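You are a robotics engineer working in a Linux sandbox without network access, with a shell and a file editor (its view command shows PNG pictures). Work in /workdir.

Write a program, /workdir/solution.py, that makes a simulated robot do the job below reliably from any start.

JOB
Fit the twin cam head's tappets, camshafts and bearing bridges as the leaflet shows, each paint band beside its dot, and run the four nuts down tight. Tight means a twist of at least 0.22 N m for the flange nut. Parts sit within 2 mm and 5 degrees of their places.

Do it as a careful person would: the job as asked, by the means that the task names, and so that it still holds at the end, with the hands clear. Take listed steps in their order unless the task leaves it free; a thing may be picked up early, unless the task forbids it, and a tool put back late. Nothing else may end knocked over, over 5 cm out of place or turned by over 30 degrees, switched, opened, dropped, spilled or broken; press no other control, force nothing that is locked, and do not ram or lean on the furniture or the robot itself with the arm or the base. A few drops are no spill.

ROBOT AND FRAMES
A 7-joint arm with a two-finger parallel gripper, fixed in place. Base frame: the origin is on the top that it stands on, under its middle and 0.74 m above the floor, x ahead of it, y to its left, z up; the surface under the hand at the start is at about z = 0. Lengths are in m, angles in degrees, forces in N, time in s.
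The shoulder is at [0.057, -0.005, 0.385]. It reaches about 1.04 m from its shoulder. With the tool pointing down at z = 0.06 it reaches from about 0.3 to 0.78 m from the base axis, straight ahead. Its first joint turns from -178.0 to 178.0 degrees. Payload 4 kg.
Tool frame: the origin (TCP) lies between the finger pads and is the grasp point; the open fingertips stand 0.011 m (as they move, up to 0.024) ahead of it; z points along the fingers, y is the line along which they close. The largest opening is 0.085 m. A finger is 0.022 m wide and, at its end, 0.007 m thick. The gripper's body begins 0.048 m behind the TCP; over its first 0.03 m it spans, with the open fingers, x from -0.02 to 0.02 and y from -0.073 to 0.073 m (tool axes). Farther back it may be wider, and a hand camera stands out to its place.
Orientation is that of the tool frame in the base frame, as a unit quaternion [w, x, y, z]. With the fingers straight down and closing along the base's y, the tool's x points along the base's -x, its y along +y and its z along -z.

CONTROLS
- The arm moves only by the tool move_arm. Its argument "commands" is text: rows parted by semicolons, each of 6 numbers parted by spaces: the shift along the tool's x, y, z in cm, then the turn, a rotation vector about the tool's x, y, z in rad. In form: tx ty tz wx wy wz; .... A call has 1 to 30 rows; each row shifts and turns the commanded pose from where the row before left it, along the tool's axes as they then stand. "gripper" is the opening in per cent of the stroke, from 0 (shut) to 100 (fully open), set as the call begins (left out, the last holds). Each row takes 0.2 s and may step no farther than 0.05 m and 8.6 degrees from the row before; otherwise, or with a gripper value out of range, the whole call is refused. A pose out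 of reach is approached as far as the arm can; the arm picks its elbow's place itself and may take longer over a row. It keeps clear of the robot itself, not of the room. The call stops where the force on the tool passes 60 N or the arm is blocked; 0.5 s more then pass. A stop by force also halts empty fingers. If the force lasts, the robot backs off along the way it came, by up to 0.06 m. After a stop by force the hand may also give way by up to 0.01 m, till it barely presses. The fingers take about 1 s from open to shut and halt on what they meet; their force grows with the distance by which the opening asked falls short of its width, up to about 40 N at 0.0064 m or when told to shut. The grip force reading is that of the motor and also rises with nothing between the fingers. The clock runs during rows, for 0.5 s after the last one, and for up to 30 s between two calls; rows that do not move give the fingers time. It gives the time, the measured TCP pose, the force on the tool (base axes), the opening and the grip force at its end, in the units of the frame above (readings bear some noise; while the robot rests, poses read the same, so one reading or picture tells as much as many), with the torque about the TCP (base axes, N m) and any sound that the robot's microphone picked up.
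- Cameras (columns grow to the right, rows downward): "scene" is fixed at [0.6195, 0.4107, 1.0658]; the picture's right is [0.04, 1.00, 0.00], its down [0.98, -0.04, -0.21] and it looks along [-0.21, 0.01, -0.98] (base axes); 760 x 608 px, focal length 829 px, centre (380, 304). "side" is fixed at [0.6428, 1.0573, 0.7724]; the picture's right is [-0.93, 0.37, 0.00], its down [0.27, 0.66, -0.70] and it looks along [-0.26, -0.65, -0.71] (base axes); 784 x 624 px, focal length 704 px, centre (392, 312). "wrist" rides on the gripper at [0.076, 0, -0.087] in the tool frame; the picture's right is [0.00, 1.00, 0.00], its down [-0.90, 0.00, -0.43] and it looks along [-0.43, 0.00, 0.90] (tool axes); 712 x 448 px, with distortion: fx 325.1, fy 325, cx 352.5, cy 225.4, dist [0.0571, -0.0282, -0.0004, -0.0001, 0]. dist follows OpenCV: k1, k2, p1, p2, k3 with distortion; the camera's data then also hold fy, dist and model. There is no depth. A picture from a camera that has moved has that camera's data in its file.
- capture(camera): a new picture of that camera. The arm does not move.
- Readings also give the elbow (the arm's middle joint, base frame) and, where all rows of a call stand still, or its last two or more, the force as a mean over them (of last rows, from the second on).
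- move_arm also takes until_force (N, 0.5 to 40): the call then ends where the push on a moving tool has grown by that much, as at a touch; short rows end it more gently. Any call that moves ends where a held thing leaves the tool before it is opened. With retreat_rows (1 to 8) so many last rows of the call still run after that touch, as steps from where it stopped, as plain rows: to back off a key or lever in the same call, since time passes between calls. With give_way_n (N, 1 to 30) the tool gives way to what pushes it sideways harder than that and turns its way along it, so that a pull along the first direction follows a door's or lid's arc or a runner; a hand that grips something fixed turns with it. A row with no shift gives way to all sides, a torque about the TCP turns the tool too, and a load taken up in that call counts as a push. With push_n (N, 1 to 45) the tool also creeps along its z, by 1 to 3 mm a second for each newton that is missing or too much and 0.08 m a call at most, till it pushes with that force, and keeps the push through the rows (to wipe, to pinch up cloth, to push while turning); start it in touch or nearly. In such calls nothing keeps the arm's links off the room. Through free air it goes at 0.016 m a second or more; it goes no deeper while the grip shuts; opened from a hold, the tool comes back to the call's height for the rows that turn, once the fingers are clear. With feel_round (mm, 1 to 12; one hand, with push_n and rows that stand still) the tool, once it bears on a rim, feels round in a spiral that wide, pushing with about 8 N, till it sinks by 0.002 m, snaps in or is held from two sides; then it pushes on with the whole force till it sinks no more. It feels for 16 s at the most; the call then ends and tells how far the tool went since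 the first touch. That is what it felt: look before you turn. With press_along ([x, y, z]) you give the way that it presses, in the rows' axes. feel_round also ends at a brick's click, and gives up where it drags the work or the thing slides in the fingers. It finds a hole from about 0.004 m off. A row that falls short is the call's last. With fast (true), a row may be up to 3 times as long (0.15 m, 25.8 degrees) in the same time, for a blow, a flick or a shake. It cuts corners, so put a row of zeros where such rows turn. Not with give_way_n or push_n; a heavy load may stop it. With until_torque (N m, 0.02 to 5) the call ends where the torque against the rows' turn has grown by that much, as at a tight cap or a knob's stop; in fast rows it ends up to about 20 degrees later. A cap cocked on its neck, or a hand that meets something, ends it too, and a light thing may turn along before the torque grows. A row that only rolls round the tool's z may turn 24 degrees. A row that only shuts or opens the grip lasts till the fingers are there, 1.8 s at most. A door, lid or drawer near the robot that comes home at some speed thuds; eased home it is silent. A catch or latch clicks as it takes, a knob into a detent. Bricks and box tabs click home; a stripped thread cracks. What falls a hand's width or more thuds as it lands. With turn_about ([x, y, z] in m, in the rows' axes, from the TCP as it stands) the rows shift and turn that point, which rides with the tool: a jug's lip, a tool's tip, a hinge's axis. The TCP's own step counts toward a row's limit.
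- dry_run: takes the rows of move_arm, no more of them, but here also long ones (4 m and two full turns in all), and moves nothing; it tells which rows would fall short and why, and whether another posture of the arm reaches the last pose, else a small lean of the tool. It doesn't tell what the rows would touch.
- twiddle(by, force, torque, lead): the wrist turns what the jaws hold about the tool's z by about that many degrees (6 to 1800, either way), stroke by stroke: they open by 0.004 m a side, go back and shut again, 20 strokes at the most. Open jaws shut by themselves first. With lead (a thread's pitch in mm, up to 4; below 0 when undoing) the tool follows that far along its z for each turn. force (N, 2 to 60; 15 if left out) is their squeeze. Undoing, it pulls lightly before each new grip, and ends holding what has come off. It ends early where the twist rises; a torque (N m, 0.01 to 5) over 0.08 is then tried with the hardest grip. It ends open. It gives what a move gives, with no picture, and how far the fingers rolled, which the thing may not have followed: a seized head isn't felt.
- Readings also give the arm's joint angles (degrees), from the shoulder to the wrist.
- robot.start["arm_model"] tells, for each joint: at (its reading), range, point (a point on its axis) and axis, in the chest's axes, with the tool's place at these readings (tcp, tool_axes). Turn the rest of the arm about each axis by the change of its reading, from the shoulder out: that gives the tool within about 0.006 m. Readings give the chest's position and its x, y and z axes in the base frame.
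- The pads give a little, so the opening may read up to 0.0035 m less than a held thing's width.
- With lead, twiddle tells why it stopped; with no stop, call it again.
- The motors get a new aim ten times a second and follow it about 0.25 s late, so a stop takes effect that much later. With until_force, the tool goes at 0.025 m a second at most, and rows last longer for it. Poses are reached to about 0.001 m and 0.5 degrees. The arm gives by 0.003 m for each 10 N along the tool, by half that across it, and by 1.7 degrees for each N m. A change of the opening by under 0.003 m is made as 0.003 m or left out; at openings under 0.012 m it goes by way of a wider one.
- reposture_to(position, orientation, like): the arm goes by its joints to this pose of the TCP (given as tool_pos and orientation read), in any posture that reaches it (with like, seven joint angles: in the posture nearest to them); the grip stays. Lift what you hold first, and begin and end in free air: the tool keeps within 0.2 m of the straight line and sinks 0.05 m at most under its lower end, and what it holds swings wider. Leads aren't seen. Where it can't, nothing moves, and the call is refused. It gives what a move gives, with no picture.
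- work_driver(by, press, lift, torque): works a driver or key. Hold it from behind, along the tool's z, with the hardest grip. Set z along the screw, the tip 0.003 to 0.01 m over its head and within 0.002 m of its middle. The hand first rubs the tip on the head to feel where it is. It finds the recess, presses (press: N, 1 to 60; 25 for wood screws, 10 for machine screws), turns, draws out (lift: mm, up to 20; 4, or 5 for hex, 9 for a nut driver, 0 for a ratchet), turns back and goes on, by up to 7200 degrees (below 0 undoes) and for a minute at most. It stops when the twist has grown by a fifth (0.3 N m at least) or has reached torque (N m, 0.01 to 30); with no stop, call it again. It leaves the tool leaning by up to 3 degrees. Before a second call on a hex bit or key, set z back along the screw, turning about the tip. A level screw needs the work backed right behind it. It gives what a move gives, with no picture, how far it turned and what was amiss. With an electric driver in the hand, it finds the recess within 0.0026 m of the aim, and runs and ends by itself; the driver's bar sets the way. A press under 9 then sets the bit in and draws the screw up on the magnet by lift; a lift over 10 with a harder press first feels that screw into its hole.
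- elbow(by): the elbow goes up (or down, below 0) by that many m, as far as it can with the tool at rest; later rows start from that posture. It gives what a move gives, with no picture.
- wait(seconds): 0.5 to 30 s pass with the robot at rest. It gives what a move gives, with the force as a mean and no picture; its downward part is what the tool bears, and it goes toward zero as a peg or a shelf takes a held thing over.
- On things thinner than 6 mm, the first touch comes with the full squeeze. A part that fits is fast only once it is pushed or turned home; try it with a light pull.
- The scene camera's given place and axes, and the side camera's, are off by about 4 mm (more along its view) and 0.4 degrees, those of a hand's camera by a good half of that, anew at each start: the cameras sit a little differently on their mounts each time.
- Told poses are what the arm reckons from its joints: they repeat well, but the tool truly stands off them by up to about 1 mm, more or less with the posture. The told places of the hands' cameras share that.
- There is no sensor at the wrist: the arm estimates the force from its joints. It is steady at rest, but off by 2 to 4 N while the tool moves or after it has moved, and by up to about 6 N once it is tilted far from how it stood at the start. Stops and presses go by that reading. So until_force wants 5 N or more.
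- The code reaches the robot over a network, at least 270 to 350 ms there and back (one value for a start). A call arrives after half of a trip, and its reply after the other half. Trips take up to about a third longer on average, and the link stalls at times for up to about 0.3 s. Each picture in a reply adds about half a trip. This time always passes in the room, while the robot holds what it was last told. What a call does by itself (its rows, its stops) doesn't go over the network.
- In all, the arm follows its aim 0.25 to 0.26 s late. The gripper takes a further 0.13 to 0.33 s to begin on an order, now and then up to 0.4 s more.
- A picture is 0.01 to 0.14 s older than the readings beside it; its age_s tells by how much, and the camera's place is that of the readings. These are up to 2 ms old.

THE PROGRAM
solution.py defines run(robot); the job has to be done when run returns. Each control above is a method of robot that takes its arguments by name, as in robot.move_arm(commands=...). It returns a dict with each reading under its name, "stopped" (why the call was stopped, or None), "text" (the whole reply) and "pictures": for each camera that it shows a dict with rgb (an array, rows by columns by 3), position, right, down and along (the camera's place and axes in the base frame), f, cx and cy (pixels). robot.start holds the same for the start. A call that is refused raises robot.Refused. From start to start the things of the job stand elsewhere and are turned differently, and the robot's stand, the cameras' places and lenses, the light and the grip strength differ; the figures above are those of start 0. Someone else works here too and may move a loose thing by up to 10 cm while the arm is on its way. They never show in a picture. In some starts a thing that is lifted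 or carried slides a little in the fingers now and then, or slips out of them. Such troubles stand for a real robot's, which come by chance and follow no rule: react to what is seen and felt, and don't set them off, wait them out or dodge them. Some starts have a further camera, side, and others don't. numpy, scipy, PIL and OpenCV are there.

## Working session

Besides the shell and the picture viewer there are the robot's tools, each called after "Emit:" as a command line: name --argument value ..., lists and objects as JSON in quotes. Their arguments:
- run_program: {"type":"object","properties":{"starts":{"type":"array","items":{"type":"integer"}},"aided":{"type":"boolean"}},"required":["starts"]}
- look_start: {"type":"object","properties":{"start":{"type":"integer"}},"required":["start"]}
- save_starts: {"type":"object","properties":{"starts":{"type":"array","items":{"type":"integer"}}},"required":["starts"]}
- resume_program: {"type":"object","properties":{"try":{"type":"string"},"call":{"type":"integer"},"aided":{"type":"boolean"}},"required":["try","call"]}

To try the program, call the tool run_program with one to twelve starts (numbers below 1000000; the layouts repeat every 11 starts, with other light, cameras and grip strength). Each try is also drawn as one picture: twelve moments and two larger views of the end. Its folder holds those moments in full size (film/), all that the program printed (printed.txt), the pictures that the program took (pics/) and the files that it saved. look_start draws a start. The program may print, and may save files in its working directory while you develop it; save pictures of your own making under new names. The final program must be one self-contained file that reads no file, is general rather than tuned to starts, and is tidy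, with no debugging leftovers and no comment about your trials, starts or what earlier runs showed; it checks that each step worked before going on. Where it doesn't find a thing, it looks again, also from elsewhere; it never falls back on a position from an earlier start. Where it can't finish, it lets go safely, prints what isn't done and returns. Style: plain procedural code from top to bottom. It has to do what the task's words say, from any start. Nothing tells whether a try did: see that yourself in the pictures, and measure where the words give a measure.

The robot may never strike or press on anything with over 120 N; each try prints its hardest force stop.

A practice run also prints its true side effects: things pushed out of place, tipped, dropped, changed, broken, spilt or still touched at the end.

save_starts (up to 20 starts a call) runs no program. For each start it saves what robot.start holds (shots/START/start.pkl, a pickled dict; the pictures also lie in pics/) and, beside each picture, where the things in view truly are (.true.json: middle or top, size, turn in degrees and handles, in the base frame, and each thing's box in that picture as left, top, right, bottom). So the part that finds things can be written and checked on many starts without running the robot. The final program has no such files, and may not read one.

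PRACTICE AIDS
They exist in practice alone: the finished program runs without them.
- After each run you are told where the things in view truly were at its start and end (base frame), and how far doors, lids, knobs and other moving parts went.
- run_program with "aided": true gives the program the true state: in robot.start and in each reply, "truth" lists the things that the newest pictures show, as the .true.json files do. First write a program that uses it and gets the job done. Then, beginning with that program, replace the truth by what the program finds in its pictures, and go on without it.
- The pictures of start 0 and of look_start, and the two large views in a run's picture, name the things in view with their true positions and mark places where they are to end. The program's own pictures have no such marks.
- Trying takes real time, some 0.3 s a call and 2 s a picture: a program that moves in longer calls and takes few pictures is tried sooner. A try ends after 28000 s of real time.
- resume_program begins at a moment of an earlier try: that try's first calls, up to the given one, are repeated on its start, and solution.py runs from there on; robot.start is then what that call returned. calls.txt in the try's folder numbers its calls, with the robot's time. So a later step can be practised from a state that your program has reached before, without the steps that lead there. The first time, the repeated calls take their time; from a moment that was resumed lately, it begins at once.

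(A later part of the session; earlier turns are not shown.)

```bash
cd /workdir && ls -la . src dev w | head -120 && cat src/p1.py
```

```text
.:
total 40
drwxr-xr-x  9 agent agent 4096 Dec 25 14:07 .
drwxr-xr-x 22 root  root  4096 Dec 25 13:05 ..
drwxr-xr-x  2 agent agent 4096 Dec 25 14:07 dev
drwxr-xr-x  2 agent agent 4096 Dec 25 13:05 pics
drwxr-xr-x 12 agent agent 4096 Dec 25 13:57 runs
drwxr-xr-x 22 agent agent 4096 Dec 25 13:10 shots
-rw-r--r--  1 agent agent 3996 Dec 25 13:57 solution.py
drwxr-xr-x  2 agent agent 4096 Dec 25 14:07 src
drwxr-xr-x  3 agent agent 4096 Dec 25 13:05 start0
drwxr-xr-x  2 agent agent 4096 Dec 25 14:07 w

dev:
total 60
drwxr-xr-x 2 agent agent 4096 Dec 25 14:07 .
drwxr-xr-x 9 agent agent 4096 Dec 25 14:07 ..
-rw-r--r-- 1 agent agent 2162 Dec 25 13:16 base0.py
-rw-r--r-- 1 agent agent 2999 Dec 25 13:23 base1.py
-rw-r--r-- 1 agent agent  909 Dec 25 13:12 e1.py
-rw-r--r-- 1 agent agent 1754 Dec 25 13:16 e2.py
-rw-r--r-- 1 agent agent 1374 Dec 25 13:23 e3.py
-rw-r--r-- 1 agent agent 1371 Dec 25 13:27 e4.py
-rw-r--r-- 1 agent agent  150 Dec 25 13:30 e5.py
-rw-r--r-- 1 agent agent  504 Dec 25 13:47 e6.py
-rw-r--r-- 1 agent agent  806 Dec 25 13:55 e7.py
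-rw-r--r-- 1 agent agent  997 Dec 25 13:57 e8.py
-rw-r--r-- 1 agent agent  915 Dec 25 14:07 lib.py
-rw-r--r-- 1 agent agent  772 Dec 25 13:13 mont.py
-rw-r--r-- 1 agent agent 3484 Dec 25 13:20 off.py

src:
total 40
drwxr-xr-x 2 agent agent  4096 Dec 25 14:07 .
drwxr-xr-x 9 agent agent  4096 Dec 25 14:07 ..
-rw-r--r-- 1 agent agent 12049 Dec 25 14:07 p1.py
-rw-r--r-- 1 agent agent 17719 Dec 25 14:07 p2.py

w:
total 11524
drwxr-xr-x 2 agent agent    4096 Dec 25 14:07 .
drwxr-xr-x 9 agent agent    4096 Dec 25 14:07 ..
-rw-r--r-- 1 agent agent 1205992 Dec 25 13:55 a.png
-rw-r--r-- 1 agent agent 1702727 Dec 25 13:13 b.png
-rw-r--r-- 1 agent agent    1595 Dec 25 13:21 ba.pkl
-rw-r--r-- 1 agent agent 2830762 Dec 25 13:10 m0.png
-rw-r--r-- 1 agent agent 2995110 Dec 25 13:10 m1.png
-rw-r--r-- 1 agent agent 3007999 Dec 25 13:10 m2.png
-rw-r--r-- 1 agent agent    1486 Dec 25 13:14 t1.py
-rw-r--r-- 1 agent agent    1872 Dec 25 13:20 t2.py
-rw-r--r-- 1 agent agent    1004 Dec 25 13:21 t3.py
-rw-r--r-- 1 agent agent     592 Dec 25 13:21 t4.py
-rw-r--r-- 1 agent agent    1839 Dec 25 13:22 t5.py
-rw-r--r-- 1 agent agent     786 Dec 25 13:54 t6.py
-rw-r--r-- 1 agent agent     457 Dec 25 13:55 t7.py
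-rw-r--r-- 1 agent agent     845 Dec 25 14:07 t8.py
"""Fit the twin cam head's tappets, camshafts, bearing bridges and nuts.

Lengths are in metres and angles in radians. A pose is a pair (position, 3 x 3 axes).
"""
from types import SimpleNamespace

import cv2
import numpy as np
from scipy.ndimage import gaussian_filter1d
from scipy.spatial.transform import Rotation

DEG = np.pi / 180
UP = np.array([0.0, 0.0, 1.0])
EYE = np.eye(3)

# The arm and the hand.
SHOULDER = np.array([0.06, 0.0, 0.385])
WRIST_TO_TCP = 0.3095
WRIST_REACH = (0.255, 0.722)
CAMERA = np.array([0.076, 0.0, -0.087])
STROKE = 0.0852
TRAVEL = 0.17

# The head, in its own frame: the blue dot lies towards +y and the sprockets go towards +x.
FACE = 0.062
BORES = (-0.075, -0.0342, 0.0342, 0.075)
CAM_LINE = 0.028
SADDLE = 0.086
PEDESTAL = 0.1025
STUD_LINE = 0.0473
STUD_TOP = 0.115
TAPPET_TOP = 0.070
BRIDGE_TOP = 0.104
NUT_HEIGHT = 0.008
LEAD_IN = 0.003
PITCH = 0.00125
TIGHT = 0.22

# The parts. The origin is the middle of the top face, or of a camshaft's paint band, and x runs
# along a part, so that the jaws close along y. rest: the origin's height on a tray; bite: how far
# the fingertips reach below the origin; play: what the jaws open beyond the width.
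PARTS = {
    'inlet tappet': SimpleNamespace(shape='tappet', width=0.028, rest=0.029, bite=0.0075, play=0.009),
    'exhaust tappet': SimpleNamespace(shape='tappet', width=0.024, rest=0.029, bite=0.0075, play=0.009),
    'inlet camshaft': SimpleNamespace(shape='camshaft', width=0.020, rest=0.032, bite=0.007, play=0.008),
    'exhaust camshaft': SimpleNamespace(shape='camshaft', width=0.020, rest=0.032, bite=0.007, play=0.008),
    'bridge': SimpleNamespace(shape='bridge', width=0.016, rest=0.023, bite=0.009, play=0.006),
    'nut': SimpleNamespace(shape='nut', width=0.013, rest=0.019, bite=0.0048, play=0.008),
}

arm = SimpleNamespace()
world = SimpleNamespace()


# ---------------------------------------------------------------- geometry

def vec(*values):
    return np.array(values, float)


def norm(v):
    return np.linalg.norm(v, axis=-1)


def unit(v):
    return v / np.maximum(norm(v), 1e-12)[..., None]


def wrap(angle, period=2 * np.pi):
    return (angle + period / 2) % period - period / 2


def turned(rotation_vector):
    return Rotation.from_rotvec(rotation_vector).as_matrix()


def turn_of(axes):
    return Rotation.from_matrix(axes).as_rotvec()


def spin(yaw):
    return turned(UP * yaw)


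def heading(direction):
    return np.arctan2(direction[1], direction[0])


def compose(a, b):
    return a[0] + a[1] @ b[0], a[1] @ b[1]


def inverse(pose):
    return -pose[1].T @ pose[0], pose[1].T


def raised(pose, by):
    return pose[0] + UP * by, pose[1]


def at_height(pose, z):
    return raised(pose, z - pose[0][2])


def attitude(yaw, lean=(0.0, 0.0)):
    """Tool axes with the camera's side towards yaw and the fingers down, swung towards lean."""
    return turned([lean[1], -lean[0], 0.0]) @ spin(yaw) @ np.diag([1.0, -1.0, -1.0])


def yaw_and_lean(axes):
    lean = unit(axes[:2, 2]) * np.arccos(np.clip(-axes[2, 2], -1, 1))
    return heading(turned([-lean[1], lean[0], 0.0]) @ axes[:, 0]), lean


def wrist_of(pose):
    return pose[0] - WRIST_TO_TCP * pose[1][:, 2] - SHOULDER


def in_reach(pose):
    return WRIST_REACH[0] < norm(wrist_of(pose)) < WRIST_REACH[1]


def roll_of(pose):
    """The tool's yaw counted from the arm's own plane, which is about the last joint's angle."""
    return wrap(yaw_and_lean(pose[1])[0] - heading(wrist_of(pose)))


def tip_length(gap):
    """How far the fingertips stand ahead of the TCP at this opening."""
    return np.sqrt(0.0571 ** 2 - (gap / 2 - 0.0049) ** 2) - 0.0331


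def box(pose, x, y, z):
    """A box with these ranges in the frame of pose, as its own pose and its half sizes."""
    low, high = np.array([x, y, z], float).T
    return compose(pose, ((low + high) / 2, EYE)), np.abs(high - low) / 2


def finger_boxes(tool, gap):
    tip, inner = tip_length(gap), gap / 2
    boxes = []
    for side in (-1, 1):
        for half, y, z in ((0.011, (inner, inner + 0.007), (tip - 0.038, tip)),
                           (0.009, (inner + 0.006, inner + 0.0135), (tip - 0.04, tip - 0.006)),
                           (0.014, (inner + 0.002, inner + 0.018), (tip - 0.05, tip - 0.036)),
                           (0.018, (inner + 0.004, inner + 0.033), (tip - 0.062, tip - 0.043)),
                           (0.019, (inner / 2, inner / 2 + 0.052), (-0.06, tip - 0.06))):
            boxes.append(box(tool, (-half, half), side * vec(*y), z))
    return boxes


def hand_boxes(tool, gap):
    return finger_boxes(tool, gap) + [
        box(tool, (-0.02, 0.02), (-0.072, 0.072), (-0.1, -0.05)),
        box(tool, (-0.056, 0.1), (-0.02, 0.02), (-0.17, -0.082)),
        box(tool, (-0.038, 0.038), (-0.038, 0.038), (-0.3, -0.096))]


def part_boxes(kind, pose):
    shape, half = PARTS[kind].shape, PARTS[kind].width / 2
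    if shape == 'tappet':
        return [box(compose(pose, (0 * UP, spin(a * DEG))), (-0.87 * half, 0.87 * half),
                    (-0.5 * half, 0.5 * half), (-0.024, 0)) for a in (0, 60, 120)]
    if shape == 'nut':
        return [box(pose, (-0.008, 0.008), (-0.008, 0.008), (-NUT_HEIGHT, 0))]
    if shape == 'bridge':
        return [box(pose, (-0.056, 0.056), (-half, half), (-0.018, 0))]
    lobes = [box(pose, (x - 0.006, x + 0.006), np.sign(x) * vec(-0.015, 0.022), (-0.015, 0.015)) for x in BORES]
    return lobes + [box(pose, (-0.112, 0.121), (-half, half), (-half, half)),
                    box(pose, (0.121, 0.128), (-0.023, 0.023), (-0.012, 0.012)),
                    box(pose, (0.121, 0.128), (-0.012, 0.012), (-0.0235, 0.0235))]


def on_head(x, y, z, yaw=0.0):
    return compose(world.head, (vec(x, y, z), spin(yaw)))


def deck_boxes():
    """What stands on the head's face: pedestals, studs and the parts fitted so far."""
    boxes = []
    for x in (-PEDESTAL, PEDESTAL):
        boxes.append(box(world.head, (x - 0.008, x + 0.008), (-0.056, 0.056), (FACE, SADDLE)))
        boxes += [box(on_head(x, y, 0), (-0.004, 0.004), (-0.004, 0.004), (SADDLE, STUD_TOP))
                  for y in (-STUD_LINE, STUD_LINE)]
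    for kind, place in world.fitted:
        boxes += part_boxes(kind, on_head(*place))
    return boxes


def head_boxes():
    return deck_boxes() + [box(world.head, (-0.12, 0.12), (-0.065, 0.065), (0, FACE))]


def top_points(boxes):
    """Points that cover the tops of the boxes, with a second layer a little further down."""
    points = []
    for (centre, axes), half in boxes:
        xs, ys = (np.linspace(-h, h, 2 + int(h / 0.003)) for h in half[:2])
        grid = np.stack(np.meshgrid(xs, ys, [half[2], max(half[2] - 0.012, 0)]), -1)
        points.append(centre + grid.reshape(-1, 3) @ axes.T)
    return np.vstack(points)


def clearance(tool, gap, points):
    """The least distance between the hand and the points."""
    points = points[norm(points - tool[0]) < 0.17]
    if not len(points):
        return 0.1
    return min(norm(np.maximum(np.abs((points - centre) @ axes) - half, 0)).min()
               for (centre, axes), half in hand_boxes(tool, gap))


# ---------------------------------------------------------------- moving

def take_reading(reply):
    w, x, y, z = reply['orientation']
    arm.pose = vec(*reply['tool_pos']), Rotation.from_quat([x, y, z, w]).as_matrix()
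    arm.gap = reply['finger_gap']
    arm.force = vec(*reply['wrist_force'])
    arm.twist = reply['torque'][2]
    arm.last_joint = reply['joint angles'][6] * DEG
    return reply


def reset_aim():
    """Rows start from the commanded pose, which is not told: begin estimating it anew."""
    arm.aim = arm.pose
    arm.doubt = np.diag([0.0015] * 3 + [0.3 * DEG] * 3) ** 2


def refine_aim():
    """One Kalman step of the commanded pose from a reading taken in free air."""
    miss = np.r_[arm.pose[0] - arm.aim[0], turn_of(arm.pose[1] @ arm.aim[1].T)]
    if norm(miss[:3]) > 0.006 or norm(miss[3:]) > 2 * DEG:
        reset_aim()
        return
    noise = np.diag([0.00045] * 3 + [0.2 * DEG] * 3) ** 2
    gain = arm.doubt @ np.linalg.inv(arm.doubt + noise)
    step = gain @ miss
    arm.aim = arm.aim[0] + step[:3], turned(step[3:]) @ arm.aim[1]
    arm.doubt = arm.doubt - gain @ arm.doubt + noise * 0.01


def path_through(goals, step, turn):
    """Poses from the commanded pose through the goals; the wrist turns the way its joint allows."""
    here = arm.aim
    roll = arm.last_joint + wrap(roll_of(here) - arm.last_joint)
    poses = []
    for goal in goals:
        (yaw, lean), (new_yaw, new_lean) = yaw_and_lean(here[1]), yaw_and_lean(goal[1])
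        new_roll = roll + wrap(roll_of(goal) - roll)
        if abs(new_roll) > 190 * DEG and abs(new_roll - roll) > 20 * DEG:
            new_roll = wrap(new_roll)
        sweep = new_roll - roll + wrap(heading(wrist_of(goal)) - heading(wrist_of(here)))
        count = int(max(norm(goal[0] - here[0]) / step, (abs(sweep) + norm(new_lean - lean)) / turn)) + 1
        shares = list(np.arange(1, count + 1) / count)
        if norm(goal[0] - here[0]) / count > 0.012 and step < 0.05:
            shares.insert(-1, 1 - 0.2 / count)
        poses += [(here[0] + s * (goal[0] - here[0]), attitude(yaw + s * sweep, lean + s * (new_lean - lean)))
                  for s in shares]
        here, roll = goal, new_roll
    return poses


def rows_of(poses):
    rows = []
    for a, b in zip([arm.aim] + poses, poses):
        shift, axes = compose(inverse(a), b)
        rows.append(' '.join('%.6f' % v for v in np.r_[100 * shift, turn_of(axes)]))
    return '; '.join(rows)


def feasible(*goals):
    rows = rows_of(path_through(goals, 0.5, 70 * DEG))
    return 'would fall short' not in arm.robot.dry_run(commands=rows)['text']


def follow(poses, gap=None, touching=False, **options):
    """Run the rows through these poses. Returns why the arm stopped early, or None."""
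    if gap is not None:
        options['gripper'] = float(np.clip(100 * gap / STROKE, 0, 100))
    for first in range(0, len(poses), 30):
        start, batch = arm.aim, poses[first:first + 30]
        reply = take_reading(arm.robot.move_arm(commands=rows_of(batch), **options))
        options.pop('gripper', None)
        arm.aim = batch[-1]
        way = arm.aim[0] - start[0]
        drift = np.eye(6)
        drift[:3, 3:] = np.cross(way, EYE)
        arm.doubt = drift @ arm.doubt @ drift.T
        if 'until_force' in options and reply['stopped'] and 'as was asked' in reply['stopped']:
            line = unit(way)
            arm.aim = start[0] + line * ((arm.pose[0] - start[0]) @ line), arm.aim[1]
            arm.doubt[:3, :3] += np.outer(line, line) * 0.0015 ** 2 + EYE * 0.0003 ** 2
            return reply['stopped']
        if reply['stopped'] or 'out of reach' in reply['text']:
            reset_aim()
            return reply['stopped'] or 'out of reach'
        if 'push_n' in options:
            reset_aim()
        elif not touching:
            refine_aim()
    return None


def move(*goals, step=0.045, **options):
    return follow(path_through(goals, step, 8 * DEG), **options)


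def lower_to(goal, force=7):
    """Go to the goal slowly, up to the first touch. Returns the height that is left."""
    move(goal, step=0.004, touching=True, until_force=force)
    return arm.pose[0][2] - goal[0][2]


def set_jaws(gap):
    follow([arm.aim], gap=gap, touching=True)


def travel_height(pose):
    """The pose lifted clear of everything on the table and, if need be, drawn into reach."""
    p, axes = at_height(pose, max(pose[0][2], TRAVEL))
    inward = -unit(wrist_of((p, axes)) * [1, 1, 0])
    while norm(wrist_of((p, axes))) > WRIST_REACH[1] + 0.004:
        p = p + 0.002 * inward
    return p, axes


def travel(goal, **options):
    """Straight up, across above everything, and straight down to the goal."""
    above = travel_height(goal)
    goals = [travel_height(arm.aim)] if arm.aim[0][2] < TRAVEL - 0.005 else []
    goals += [above] if above[0][2] > goal[0][2] + 0.002 else []
    return move(*goals, goal, **options)
```

```bash
cd /workdir && cat src/p2.py
```

```text
# ---------------------------------------------------------------- seeing

def camera_of(picture, on_hand):
    u, _, v = np.linalg.svd(np.array([picture['right'], picture['down'], picture['along']], float).T)
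    cam = SimpleNamespace(
        image=picture['rgb'].astype(np.float32), told=(vec(*picture['position']), u @ v),
        focus=vec(picture['f'], picture.get('fy', picture['f'])), centre=vec(picture['cx'], picture['cy']),
        dist=picture.get('dist', np.zeros(5)), on_hand=on_hand, tool=arm.pose)
    if on_hand:
        cam.image *= world.balance
        cam.image = masked(cam, finger_boxes(arm.pose, arm.gap), 0.0015)
    return cam


def snapshot(name='wrist'):
    reply = take_reading(arm.robot.capture(camera=name))
    return camera_of(reply['pictures'][name], name == 'wrist')


def eye_of(cam):
    return compose(cam.told, world.mount) if cam.on_hand else cam.told


def project(cam, points):
    position, axes = eye_of(cam)
    local = (points - position) @ axes
    x, y = np.moveaxis(local[..., :2] / np.maximum(local[..., 2:], 0.005), -1, 0)
    k1, k2, p1, p2, k3 = cam.dist
    r = np.minimum(x * x + y * y, 2.0)
    gain = 1 + r * (k1 + r * (k2 + r * k3))
    bent = np.stack([x * gain + 2 * p1 * x * y + p2 * (r + 2 * x * x),
                     y * gain + 2 * p2 * x * y + p1 * (r + 2 * y * y)], -1)
    return np.clip(bent * cam.focus + cam.centre, -5000, 5000)


def masked(cam, boxes, margin=0.001):
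    """The camera's image with NaN wherever it shows one of the boxes."""
    corners = np.stack(np.meshgrid(*[[-1, 1]] * 3), -1).reshape(-1, 3)
    mask = np.zeros(cam.image.shape[:2], np.uint8)
    for (centre, axes), half in boxes:
        outline = project(cam, centre + (corners * (half + margin)) @ axes.T)
        cv2.fillConvexPoly(mask, cv2.convexHull(outline.round().astype(np.int32)), 1)
    return np.where(mask[..., None] > 0, np.float32('nan'), cam.image)


def without(cam, boxes):
    return SimpleNamespace(**{**vars(cam), 'image': masked(cam, boxes)})


def colours(cam, points):
    pixels = project(cam, points).astype(np.float32).reshape(-1, points.shape[-2], 2)
    values = cv2.remap(cam.image, pixels[..., 0], pixels[..., 1], cv2.INTER_LINEAR,
                       borderMode=cv2.BORDER_CONSTANT, borderValue=(np.nan,) * 3)
    return values.reshape(points.shape)


def tinge(rgb, name):
    """How blue, red, green or yellow the colours are, whatever their brightness."""
    r, g, b = np.moveaxis(rgb, -1, 0)
    lead = {'blue': b - r, 'red': r - np.maximum(g, b), 'green': g - np.maximum(r, 0.85 * b),
            'yellow': np.minimum(r, 1.15 * g) - b}[name]
    return lead / (r + g + b + 30)


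def mean_colour(cam, points):
    values = colours(cam, points)
    values = values[np.isfinite(values[:, 0])]
    return np.median(values, 0) if len(values) > len(points) / 3 else np.full(3, np.nan)


def around(centre, radius, count=16):
    angles = np.arange(count) * 2 * np.pi / count
    return centre + radius * np.c_[np.cos(angles), np.sin(angles), 0 * angles]


# An outline is an array of rows: a point, its normal, its tangent, and the colour step that is
# expected along the normal (zeros where any step will do).
ANY, LIGHTER = vec(0, 0, 0), vec(0.58, 0.58, 0.58)
LESS = {'blue': vec(0.75, 0.1, -0.65), 'red': vec(-0.7, 0.55, 0.45)}


def contour(points, normals, tangents, step=ANY):
    return np.stack(np.broadcast_arrays(points, normals, tangents, step), 1)


def circle(centre, radius, count, step=ANY):
    normals = around(0 * UP, 1.0, count)
    return contour(centre + radius * normals, normals, np.cross(UP, normals), step)


def segment(a, b, count):
    tangent = unit(b - a)
    return contour(np.linspace(a, b, count), np.cross(tangent, UP), tangent)


def band_colour(kind):
    return 'blue' if kind.startswith('inlet') else 'red'


def head_outline():
    pieces = [circle(vec(x, 0, FACE), 0.009, 24, LIGHTER) for x in (-0.0545, 0.0545)]
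    for side, colour, bore in ((1, 'blue', 0.01425), (-1, 'red', 0.0122)):
        pieces.append(circle(vec(-0.012, side * 0.052, FACE), 0.0054, 24, LESS[colour]))
        pieces += [circle(vec(x, side * 0.052, FACE), 0.0044, 20, LIGHTER) for x in (-0.084, 0.084)]
        pieces += [circle(vec(x, side * CAM_LINE, FACE), bore, 24, LIGHTER) for x in BORES]
    return np.vstack(pieces)


def camshaft_outline(kind, eye):
    """The shaft's flanks and the band's ends as they show from eye, in the shaft's frame."""
    along, paint = vec(1, 0, 0), LESS[band_colour(kind)]
    facing = unit(eye * [0, 1, 1])
    flank = np.cross(facing, along)
    bulge = 0.01 ** 2 / norm(eye[1:])
    pieces = []
    for side in (-1, 1):
        for a, b, step in ((-0.011, 0.011, ANY), (-0.026, -0.015, ANY), (0.015, 0.026, ANY), (-0.066, -0.043, ANY),
                           (0.043, 0.066, ANY), (-0.11, -0.084, ANY), (0.097, 0.109, ANY)):
            axis = np.outer(np.linspace(a, b, int((b - a) / 0.002)), along)
            pieces.append(contour(axis + side * 0.0101 * flank + bulge * facing, side * flank, along, step))
        angles = np.linspace(-0.9, 0.9, 14)[:, None]
        radial = np.cos(angles) * facing + np.sin(angles) * flank
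        pieces.append(contour(side * 0.013 * along + 0.01 * radial, side * along, np.cross(along, radial), paint))
    return np.vstack(pieces)


def outline_of(kind, pose, cam):
    """The edges that the camera should see on a thing at this pose, in the base frame."""
    shape = 'head' if kind == 'head' else PARTS[kind].shape
    if shape == 'head':
        rows = head_outline()
    elif shape == 'tappet':
        rows = circle(0 * UP, PARTS[kind].width / 2 - 0.0002, 48)
    elif shape == 'nut':
        corners = around(0 * UP, 0.0075, 6)
        rows = np.vstack([circle(0 * UP, 0.0042, 24)] + [
            segment(0.8 * a + 0.2 * b, 0.2 * a + 0.8 * b, 5) for a, b in zip(corners, np.roll(corners, -1, 0))])
    elif shape == 'bridge':
        rows = np.vstack([piece for side in (-1, 1) for piece in (
            circle(vec(side * STUD_LINE, 0, 0), 0.0042, 24),
            segment(side * vec(-0.05, -0.008, 0), side * vec(0.05, -0.008, 0), 30))])
    else:
        rows = camshaft_outline(kind, pose[1].T @ (eye_of(cam)[0] - pose[0]))
    rows[:, :3] = rows[:, :3] @ pose[1].T
    rows[:, 0] += pose[0]
    return rows


def find_edges(cam, rows, span):
    """Search along each normal for its edge.

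    Returns the points whose search lay in view, how far off their edges are (in pixels, NaN where
    there is none), and by how many pixels a shift of the point along each axis would move the edge.
    """
    points, normals, tangents, steps = np.moveaxis(rows, 1, 0)
    rays = points - eye_of(cam)[0]
    across = unit(np.cross(tangents, rays))
    slope = np.sum(across * normals, 1)
    lever = across * (np.sign(slope) * cam.focus[0] / norm(rays))[:, None]
    offsets = np.linspace(-span, span, 21)
    pixels = np.abs(slope) * cam.focus[0] / norm(rays)
    values = colours(cam, points[:, None] + normals[:, None] * offsets[:, None])
    seen = np.isfinite(values).all((1, 2)) & (np.abs(slope) > 0.3)
    if not seen.any():
        return points[seen], np.zeros(0), lever[seen]
    values, steps, pixels = values[seen], steps[seen], pixels[seen]
    spacing = pixels * span / 10
    change = gaussian_filter1d(values, max(0.7 / np.median(spacing), 0.7), axis=1, order=1, mode='nearest')
    strength = np.where(norm(steps)[:, None] > 0, np.sum(change * steps[:, None], 2), norm(change))
    best = np.argmax(strength * (1 - 0.4 * (offsets / span) ** 2), 1)
    index = np.clip(best, 1, 19)
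    before, peak, after = (strength[np.arange(len(index)), index + k] for k in (-1, 0, 1))
    place = index - 10 + np.clip(0.5 * (before - after) / np.minimum(before - 2 * peak + after, -1e-6), -2, 2)
    found = (best > 1) & (best < 19) & (peak / spacing > 4)
    return points[seen], np.where(found, place * spacing, np.nan), lever[seen]


def robust_solve(matrix, misses, limit, prior, offset):
    """Least squares with Tukey's weights; prior and offset hold the unknowns near their first guess."""
    matrix, misses = matrix[np.isfinite(misses)], misses[np.isfinite(misses)]
    step = np.zeros(len(prior))
    for width in limit * vec(3, 2, 1.4, 1, 1):
        weights = np.maximum(1 - ((misses - matrix @ step) / width) ** 2, 0) ** 2
        normal = matrix.T @ (matrix * weights[:, None]) + np.diag(prior ** -2.0)
        step = np.linalg.solve(normal, matrix.T @ (weights * misses) - offset / prior ** 2)
    return step, np.linalg.inv(normal)


def freedom(x=0.0, y=0.0, z=0.0, roll=0.0, pitch=0.0, yaw=0.0):
    return np.maximum(vec(x, y, z, roll, pitch, yaw), 1e-7)


FLAT = freedom(x=0.01, y=0.01, yaw=0.1)


def fit(kind, pose, cams, free=FLAT, spans=(0.004, 0.002, 0.0012), frame=None):
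    """Pull a thing's outline onto the edges in the pictures, as far as free allows along frame's axes."""
    frame = pose[1] if frame is None else frame
    total = np.zeros(6)
    for span in spans:
        found = [find_edges(cam, outline_of(kind, pose, cam), span) for cam in cams]
        points, misses, levers = (np.concatenate(column) for column in zip(*found))
        matrix = np.c_[levers @ frame, np.cross(points - pose[0], levers) @ frame]
        step, spread = robust_solve(matrix, misses, max(600 * span, 1.2), free, total)
        pose = pose[0] + frame @ step[:3], turned(frame @ step[3:]) @ pose[1]
        total += step
    agree = np.abs(np.nan_to_num(misses, nan=9) - matrix @ step) < 0.8
    return SimpleNamespace(kind=kind, pose=pose, count=int(agree.sum()), share=agree.sum() / max(len(agree), 1),
                           shift=total, spread=np.sqrt(np.diag(spread)))


def plan_view(cam, centre, half, cell):
    """The picture as it would look from straight above the level of centre, and each cell's place."""
    steps = np.arange(-half, half, cell)
    places = centre + np.stack(np.meshgrid(steps, steps, [0.0]), -1)[:, :, 0]
    return colours(cam, places), places


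def peaks(score, least, apart, most):
    """Indices of the highest local maxima of a score map."""
    score = np.nan_to_num(score).astype(np.float32)
    size = 2 * int(apart) + 1
    rows, columns = np.nonzero((score >= cv2.dilate(score, np.ones((size, size), np.uint8))) & (score > least))
    order = np.argsort(-score[rows, columns])[:most]
    return list(zip(rows[order], columns[order]))


def paint_spots(flat, places, colour, radius, least, most=10):
    """The middles of patches of this colour and size that stand out from what is around them."""
    cell = places[0, 1, 0] - places[0, 0, 0]
    amount = np.nan_to_num(tinge(flat, colour)).astype(np.float32)
    score = cv2.GaussianBlur(amount, None, 0.55 * radius / cell) - cv2.GaussianBlur(amount, None, 1.6 * radius / cell)
    return [places[index] for index in peaks(score, least, radius / cell, most)]


def round_spots(flat, places, radius, least, most):
    """The middles of circles of this radius, from the directions of the edges around them."""
    cell = places[0, 1, 0] - places[0, 0, 0]
    smooth = cv2.GaussianBlur(flat, None, 0.8)
    slope = (cv2.Sobel(smooth, -1, 1, 0) + 1j * cv2.Sobel(smooth, -1, 0, 1)) / 8
    field = np.nan_to_num((slope ** 2).sum(2) / ((np.abs(slope) ** 2).sum(2) + 3.0 ** 2))
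    steps = np.arange(-int(radius / cell) - 3, int(radius / cell) + 4)
    grid = steps + 1j * steps[:, None]
    ring = np.exp(-0.5 * ((np.abs(grid) - radius / cell) / 0.7) ** 2)
    kernel = ring * np.exp(2j * np.angle(grid)) / ring.sum()
    score = sum(cv2.filter2D(side(field).astype(np.float32), -1, side(kernel)) for side in (np.real, np.imag))
    return [places[index] for index in peaks(score, least, radius / cell / 2, most)]


def edge_match(kind, pose, cam, width=0.0009):
    """How well the picture's colour steps line up with the outline at this pose, from 0 to 1."""
    points, normals, tangents, _ = np.moveaxis(outline_of(kind, pose, cam), 1, 0)
    a, b, c, d = colours(cam, points + width * np.stack([normals, -normals, tangents, -tangents]))
    across, along = norm(a - b), norm(c - d)
    return np.nansum(np.maximum(across - along, 0) / (across + 15)) / len(points)


def head_in(cam, centre, half):
    """The head's pose from its two dots and its holes, or None."""
    flat, places = plan_view(cam, vec(*centre[:2], FACE), half, 0.001 if half < 0.35 else 0.002)
    best = None
    reds = paint_spots(flat, places, 'red', 0.0055, 0.03, 30)
    for blue in paint_spots(flat, places, 'blue', 0.0055, 0.03, 40):
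        for red in reds:
            if abs(norm(blue - red) - 0.104) < 0.007:
                axes = spin(heading(blue - red) - np.pi / 2)
                found = fit('head', ((blue + red) / 2 - axes @ vec(-0.012, 0, FACE), axes), [cam],
                            freedom(x=0.01, y=0.01, z=0.004, yaw=0.1), (0.005, 0.003, 0.003))
                if found.count > 60 and (best is None or found.count > best.count):
                    best = found
    return best and at_height(best.pose, 0)


def tray_in(cam, colour):
    """The middle of the tray of this colour, from a picture of the whole table, or None."""
    flat, places = plan_view(cam, vec(0.3, 0.15, 0.006), 0.8, 0.004)
    mask = (tinge(flat, colour) > (0.14 if colour == 'blue' else 0.07)) & (norm(places - SHOULDER * [1, 1, 0]) < 0.98)
    mask = cv2.morphologyEx(mask.astype(np.uint8), cv2.MORPH_CLOSE, np.ones((9, 9), np.uint8))
    best, middle = 0.012, None
    for patch in cv2.findContours(mask, cv2.RETR_EXTERNAL, cv2.CHAIN_APPROX_SIMPLE)[0]:
        (column, row), sides, _ = cv2.minAreaRect(patch)
        area = cv2.contourArea(patch) * 0.004 ** 2
        if area > best and max(sides) * 0.004 < 0.33 and min(sides) * 0.004 > 0.09:
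            best, middle = area, places[0, 0] + 0.004 * vec(column, row, 0)
    return middle


def guesses_in(cam, kind, centre, half):
    """Rough poses at which the picture may show a part of this kind."""
    part = PARTS[kind]
    cell = np.clip(0.8 * norm(eye_of(cam)[0] - centre) / cam.focus[0], 0.0005, 0.001)
    flat, places = plan_view(cam, vec(*centre[:2], part.rest), half, cell)
    if part.shape == 'tappet':
        return [(p, EYE) for p in round_spots(flat, places, part.width / 2, 0.35, 14)]
    if part.shape == 'bridge':
        holes = round_spots(flat, places, 0.0043, 0.35, 24)
        return [((a + b) / 2, spin(heading(a - b))) for k, a in enumerate(holes) for b in holes[:k]
                if abs(norm(a - b) - 2 * STUD_LINE) < 0.005]
    if part.shape == 'nut':
        spots = [p for p in round_spots(flat, places, 0.0043, 0.25, 24)
                 if tinge(mean_colour(cam, around(p, 0.0055)), 'yellow') > 0.03]
        yaws = np.arange(0, 60, 6) * DEG
    else:
        spots = paint_spots(flat, places, band_colour(kind), 0.012, 0.08, 4)
        yaws = np.arange(0, 180, 2) * DEG
    return [max(((p, spin(yaw)) for yaw in yaws), key=lambda pose: edge_match(kind, pose, cam)) for p in spots]


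def looks_like(kind, pose, cam):
    """Whether the colours at this pose are those of the part."""
    shape = PARTS[kind].shape
    if shape == 'nut':
        return tinge(mean_colour(cam, around(pose[0], 0.0054)), 'yellow') > 0.03
    if shape == 'camshaft':
        band, bare = (mean_colour(cam, pose[0] + 0.009 * UP + np.outer(xs, pose[1][:, 0]))
                      for xs in (np.linspace(-0.01, 0.01, 9), vec(-24, -21, -18, 18, 21, 24) / 1000))
        return tinge(band, band_colour(kind)) > 0.16 > tinge(bare, band_colour(kind))
    top = mean_colour(cam, around(pose[0], 0.005 if shape == 'bridge' else 0.008))
    grey = tinge(top, 'blue') < 0.17 and tinge(top, 'green') < 0.08 and tinge(top, 'yellow') < 0.1
    return grey and (kind == 'exhaust tappet' or top.mean() > 70)


def sprocket_first(pose, cam):
    """The camshaft's pose with x towards its black sprocket, or None if its ends are not in view."""
    disc = vec(0.122, 0, 0) + around(0 * UP, 0.018, 24)[:, [2, 0, 1]]
    poses = [compose(pose, (0 * UP, spin(yaw))) for yaw in (0, np.pi)]
    shades = [colours(cam, p + disc[disc[:, 2] > 0] @ axes.T).max(1) for p, axes in poses]
    if min(np.isfinite(shade).sum() for shade in shades) < 6:
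        return None
    one, other = (np.nanmedian(shade) for shade in shades)
    return poses[int(other < one)] if min(one, other) < 0.75 * max(one, other) else None


def parts_in(cam, kind, centre, half):
    """The parts of this kind that lie within half of centre."""
    found = [fit(kind, pose, [cam], spans=(0.003, 0.002, 0.0015)) for pose in guesses_in(cam, kind, centre, half)]
    kept = []
    for thing in sorted(found, key=lambda thing: -thing.count):
        least = 0.45 if PARTS[kind].shape == 'camshaft' else 0.62
        if (thing.share > least and thing.count > 28 and looks_like(kind, thing.pose, cam)
                and all(norm(thing.pose[0] - other.pose[0]) > 0.014 for other in kept)):
            kept.append(thing)
    return kept


def driver_in(cam, centre, half):
    """Boxes around the red handle of the nut driver, which stands tall among the parts."""
    flat, places = plan_view(cam, vec(*centre[:2], 0.1), half, 0.002)
    mask = (tinge(flat, 'red') > 0.2).astype(np.uint8)
    boxes = []
    for patch in cv2.findContours(mask, cv2.RETR_EXTERNAL, cv2.CHAIN_APPROX_SIMPLE)[0]:
        (column, row), sides, angle = cv2.minAreaRect(patch)
        if 0.045 < max(sides) * 0.002 < 0.12 and min(sides) * 0.002 > 0.008:
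            pose = places[0, 0] + 0.002 * vec(column, row, 0), spin((angle + 90 * (sides[1] > sides[0])) * DEG)
            boxes += [box(pose, (-0.05, 0.05), (-0.011, 0.011), (-0.015, 0.01)),
                      box(pose, (-0.013, 0.013), (-0.013, 0.013), (-0.1, -0.065))]
    return boxes
```

```bash
cd /workdir && cat dev/lib.py dev/off.py dev/mont.py dev/base1.py; cat w/t8.py
```

```text
import pickle, glob, json, time
for f in ('p1','p2'): exec(compile(open('/workdir/src/%s.py'%f).read(),f,'exec'))
np.set_printoptions(precision=4, suppress=True, linewidth=200)
def load(f): return pickle.load(open(f,'rb'))
world.mount=(np.zeros(3),np.eye(3)); world.balance=np.ones(3,np.float32); world.fitted=[]
def truth_of(s):
    T={}
    for f in glob.glob(f'/workdir/shots/{s}/pics/*.true.json'):
        for t in json.load(open(f))['things']: T[(t['name'],tuple(t['centre']))]=t
    return list(T.values())
def draw(cam,things,name=None,sc=2):
    im=np.nan_to_num(cam.image,nan=128).clip(0,255).astype(np.uint8)[:,:,::-1]; im=cv2.resize(im,None,fx=sc,fy=sc,interpolation=cv2.INTER_CUBIC)
    for k,pose in things:
        for u,v in project(cam,outline_of(k,pose,cam)[:,0]): cv2.circle(im,(int(round((u+.5)*sc-.5)),int(round((v+.5)*sc-.5))),1,(0,255,255),-1)
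    if name: cv2.imwrite(name,im)
    return im
import numpy as np, cv2, pickle, json
from scipy.spatial.transform import Rotation as Rot
from scipy.optimize import least_squares
np.set_printoptions(precision=4, suppress=True, linewidth=200)
def load(f): return pickle.load(open(f,'rb'))
def camR(pic):
    M=np.array([pic['right'],pic['down'],pic['along']],float).T
    u,_,v=np.linalg.svd(M); return u@v
def proj(pic,P):
    c=(np.asarray(P,float)-pic['position'])@camR(pic)
    x,y=c[...,0]/c[...,2],c[...,1]/c[...,2]
    k1,k2,p1,p2,k3=pic.get('dist',np.zeros(5))
    r=x*x+y*y; g=1+r*(k1+r*(k2+r*k3))
    xd=x*g+2*p1*x*y+p2*(r+2*x*x); yd=y*g+p1*(r+2*y*y)+2*p2*x*y
    return np.stack([xd*pic['f']+pic['cx'],yd*pic.get('fy',pic['f'])+pic['cy']],-1)
def ray(pic,uv):
    K=np.array([[pic['f'],0,pic['cx']],[0,pic.get('fy',pic['f']),pic['cy']],[0,0,1]])
    n=cv2.undistortPoints(np.array(uv,float).reshape(-1,1,2),K,np.array(pic.get('dist',np.zeros(5)),float)).reshape(-1,2)
    d=np.c_[n,np.ones(len(n))]@camR(pic).T
    return d/np.linalg.norm(d,axis=1)[:,None]
def tri(obs):
    A=np.zeros((3,3));b=np.zeros(3)
    for pic,uv in obs:
        d=ray(pic,uv)[0];M=np.eye(3)-np.outer(d,d);A+=M;b+=M@pic['position']
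    P=np.linalg.solve(A,b)
    return P,[np.round(proj(pic,P)-uv,1) for pic,uv in obs]
def frame(x,y,yaw,z=0):
    T=np.eye(4);T[:3,:3]=Rot.from_euler('z',yaw,degrees=True).as_matrix();T[:3,3]=[x,y,z];return T
def ortho(pic,T,z,xr,yr,res,grid=0,plane='xy'):
    xs=np.arange(xr[0],xr[1],res);ys=np.arange(yr[1],yr[0],-res)
    X,Y=np.meshgrid(xs,ys);Z=np.full_like(X,z)
    P=np.stack({'xy':[X,Y,Z],'xz':[X,Z,Y],'yz':[Z,X,Y]}[plane],-1)@T[:3,:3].T+T[:3,3]
    uv=proj(pic,P).astype(np.float32)
    im=cv2.remap(pic['rgb'],uv[...,0],uv[...,1],cv2.INTER_CUBIC)[:,:,::-1].copy()
    if grid:
        ov=im.copy()
        for g in np.arange(np.ceil(xr[0]/grid),xr[1]/grid)*grid:
            u=int(round((g-xr[0])/res));cv2.line(ov,(u,0),(u,im.shape[0]),(0,255,0),1);cv2.putText(im,'%d'%round(g*1000),(u+1,10),0,.35,(0,255,255),1);cv2.putText(ov,'%d'%round(g*1000),(u+1,10),0,.35,(0,255,255),1)
        for g in np.arange(np.ceil(yr[0]/grid),yr[1]/grid)*grid:
            v=int(round((yr[1]-g)/res));cv2.line(ov,(0,v),(im.shape[1],v),(0,255,0),1);cv2.putText(im,'%d'%round(g*1000),(1,v-1),0,.35,(0,255,255),1);cv2.putText(ov,'%d'%round(g*1000),(1,v-1),0,.35,(0,255,255),1)
        im=cv2.addWeighted(im,.7,ov,.3,0)
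    return im
def fix(p,d):
    q=dict(p);C=camR(p);q['position']=p['position']+C@d[:3];C=C@Rot.from_rotvec(d[3:]).as_matrix();q['right'],q['down'],q['along']=C.T;return q
def sample(img,uv):
    sh=uv.shape[:-1];m=uv.reshape(-1,sh[-1],2).astype(np.float32)
    return cv2.remap(img,m[...,0],m[...,1],cv2.INTER_LINEAR,borderMode=cv2.BORDER_CONSTANT,borderValue=np.nan).reshape(sh)
def circ_edges(pic,img,c,r,span,n=32,minstep=12):
    a=np.arange(n)*2*np.pi/n;d=np.stack([np.cos(a),np.sin(a),0*a],-1)
    t=np.linspace(-span,span,41)
    uv=proj(pic,c+d[:,None]*(r+t)[None,:,None]);v=sample(img,uv)
    from scipy.ndimage import gaussian_filter1d
    g=gaussian_filter1d(v,2,axis=1,order=1,mode='nearest');ok=np.isfinite(g).all(1);g=np.nan_to_num(g)
    k=np.clip(g.argmax(1),1,39);i=np.arange(n);a0,a1,a2=g[i,k-1],g[i,k],g[i,k+1]
    s=k+.5*(a0-a2)/np.minimum(a0-2*a1+a2,-1e-6)
    ok&=(k>1)&(k<39)&(v[:,-8:].mean(1)-v[:,:8].mean(1)>minstep)
    return proj(pic,c+d*(r+(s-20)/20*span)[:,None])[ok]
def onplane(pic,uv,z):
    d=ray(pic,uv);return pic['position']+d*((z-pic['position'][2])/d[:,2])[:,None]
import sys,cv2,numpy as np
# usage: mont.py out cols scale files...
out,cols,sc=sys.argv[1],int(sys.argv[2]),float(sys.argv[3])
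ims=[]
for f in sys.argv[4:]:
    crop=None
    if '@' in f: f,c=f.split('@'); crop=list(map(int,c.split(',')))
    im=cv2.imread(f)
    if crop: im=im[crop[1]:crop[3],crop[0]:crop[2]]
    im=cv2.resize(im,None,fx=sc,fy=sc,interpolation=cv2.INTER_CUBIC if sc>1 else cv2.INTER_AREA)
    cv2.putText(im,f.split('/')[-1][:-4],(4,16),0,.55,(0,255,255),2); ims.append(im)
H=max(i.shape[0] for i in ims);W=max(i.shape[1] for i in ims)
ims=[cv2.copyMakeBorder(i,0,H-i.shape[0],0,W-i.shape[1],0) for i in ims]
while len(ims)%cols: ims.append(np.zeros_like(ims[0]))
cv2.imwrite(out,np.vstack([np.hstack(ims[k:k+cols]) for k in range(0,len(ims),cols)]))
import numpy as np, cv2, pickle
from scipy.spatial.transform import Rotation as Rot
np.set_printoptions(precision=4, suppress=True, linewidth=200)
S = {}
LOG = open('log.txt', 'w')
def log(*a): print(*a, file=LOG, flush=True)
def q2R(q): return Rot.from_quat([q[1], q[2], q[3], q[0]]).as_matrix()
def down(yaw, tilt=0.0):
    c, s = np.cos(np.radians(yaw)), np.sin(np.radians(yaw))
    R = np.array([[c, s, 0], [s, -c, 0], [0, 0, -1.0]])
    return R @ Rot.from_rotvec([0, np.radians(tilt), 0]).as_matrix()
def note(r, tag='', sync=False):
    S['r'] = r
    S['p'] = np.array(r['tool_pos']); S['R'] = q2R(r['orientation'])
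    if sync: S['cp'], S['cR'] = S['p'].copy(), S['R'].copy()
    skip = ('chest', 'elbow', 'orientation', 'joint', 'clock', 'tool_pos', 'wrist_force', 'torque', 'finger_gap', 'gripper_force', 'mean force')
    log('%-7s %5.1f p%s e%s a%s F%s T%s gap %.1f gf %.0f' % (tag, r['clock'], (S['p'] * 1000).round(1), ((S['p'] - S['cp']) * 1000).round(1), np.degrees(Rot.from_matrix(S['R'] @ S['cR'].T).as_rotvec()).round(1), r['wrist_force'], r['torque'], r['finger_gap'] * 1000, r['gripper_force']), ' ; '.join(l for l in r['text'].split('\n') if not l.startswith(skip)))
    return r
def rows_to(p0, R0, p1, R1, step=0.04, turn=8.0):
    rv = Rot.from_matrix(R0.T @ R1).as_rotvec()
    n = max(1, int(np.ceil(np.linalg.norm(p1 - p0) / step)), int(np.ceil(np.degrees(np.linalg.norm(rv)) / turn)))
    out = []
    for i in range(n):
        R = R0 @ Rot.from_rotvec(rv * i / n).as_matrix()
        t = R.T @ (p1 - p0) / n * 100
        out.append(' '.join('%.4f' % v for v in t) + ' ' + ' '.join('%.6f' % v for v in rv / n))
    return out
def go(p, R=None, step=0.04, tag='go', turn=8.0, **kw):
    robot = S['robot']
    p = np.array(p, float); R = S['cR'] if R is None else R
    rows = rows_to(S['cp'], S['cR'], p, R, step, turn)
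    p0 = S['cp']; S['cp'], S['cR'] = p, R
    while rows:
        r = note(robot.move_arm(commands='; '.join(rows[:30]), **kw), tag)
        rows = rows[30:]
        if r['stopped']:
            d = p - p0
            if np.linalg.norm(d) > 1e-4: S['cp'] = p0 + d * ((S['p'] - p0) @ d) / (d @ d)
            else: S['cR'] = S['R']
            break
    return r
def still(n=1, tag='still', sync=False, **kw):
    return note(S['robot'].move_arm(commands='; '.join(['0 0 0 0 0 0'] * n), **kw), tag, sync)
def grip(mm): return still(gripper=mm / .852, tag='grip')
def snap(name, cam='wrist'):
    r = S['robot'].capture(camera=cam)
    pic = dict(r['pictures'][cam]); pic['p'] = S['p']; pic['R'] = S['R']; pic['truth'] = r.get('truth'); pic['gap'] = S['r']['finger_gap']
    pickle.dump(pic, open(name + '.pkl', 'wb'))
    cv2.imwrite(name + '.png', pic['rgb'][:, :, ::-1])
    return pic
def begin(robot):
    S['robot'] = robot; note(robot.start, 'start', True)
HY = 10.75
H = Rot.from_euler('z', HY, degrees=True).as_matrix(); hc = np.array([0.41091, 0.36777, 0])
W = lambda x, y, z: hc + H @ [x, y, z]
def V(x, y, z): return np.array([x, y, z])
exec(open('/workdir/dev/lib.py').read())
for s in range(20):
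    d=load(f'shots/{s}/start.pkl');take_reading(d);T=truth_of(s);h=[t for t in T if t['name']=='twin cam head'][0]
    bl=np.mean([t['centre'] for t in T if t['name']=='exhaust tappet'],0);gr=np.mean([t['centre'] for t in T if t['name']=='exhaust camshaft'],0)
    out=str(s)
    for n in ('scene','side'):
        if n not in d['pictures']:continue
        t0=time.time();cam=camera_of(d['pictures'][n],False);H=head_in(cam,vec(.3,.2,0),.65)
        out+=' | '+n+(' head %s %.0f'%(((H[0]-h['centre'])[:2]*1000).round(),wrap(heading(H[1][:,0])-h['yaw']*DEG)/DEG) if H else ' NOHEAD')
        for c,ref in (('blue',bl),('green',gr)):
            m=tray_in(cam,c);out+=' %s %s'%(c,None if m is None else ((m-ref)[:2]*1000).round())
        out+=' %.1fs'%(time.time()-t0)
    print(out)
```

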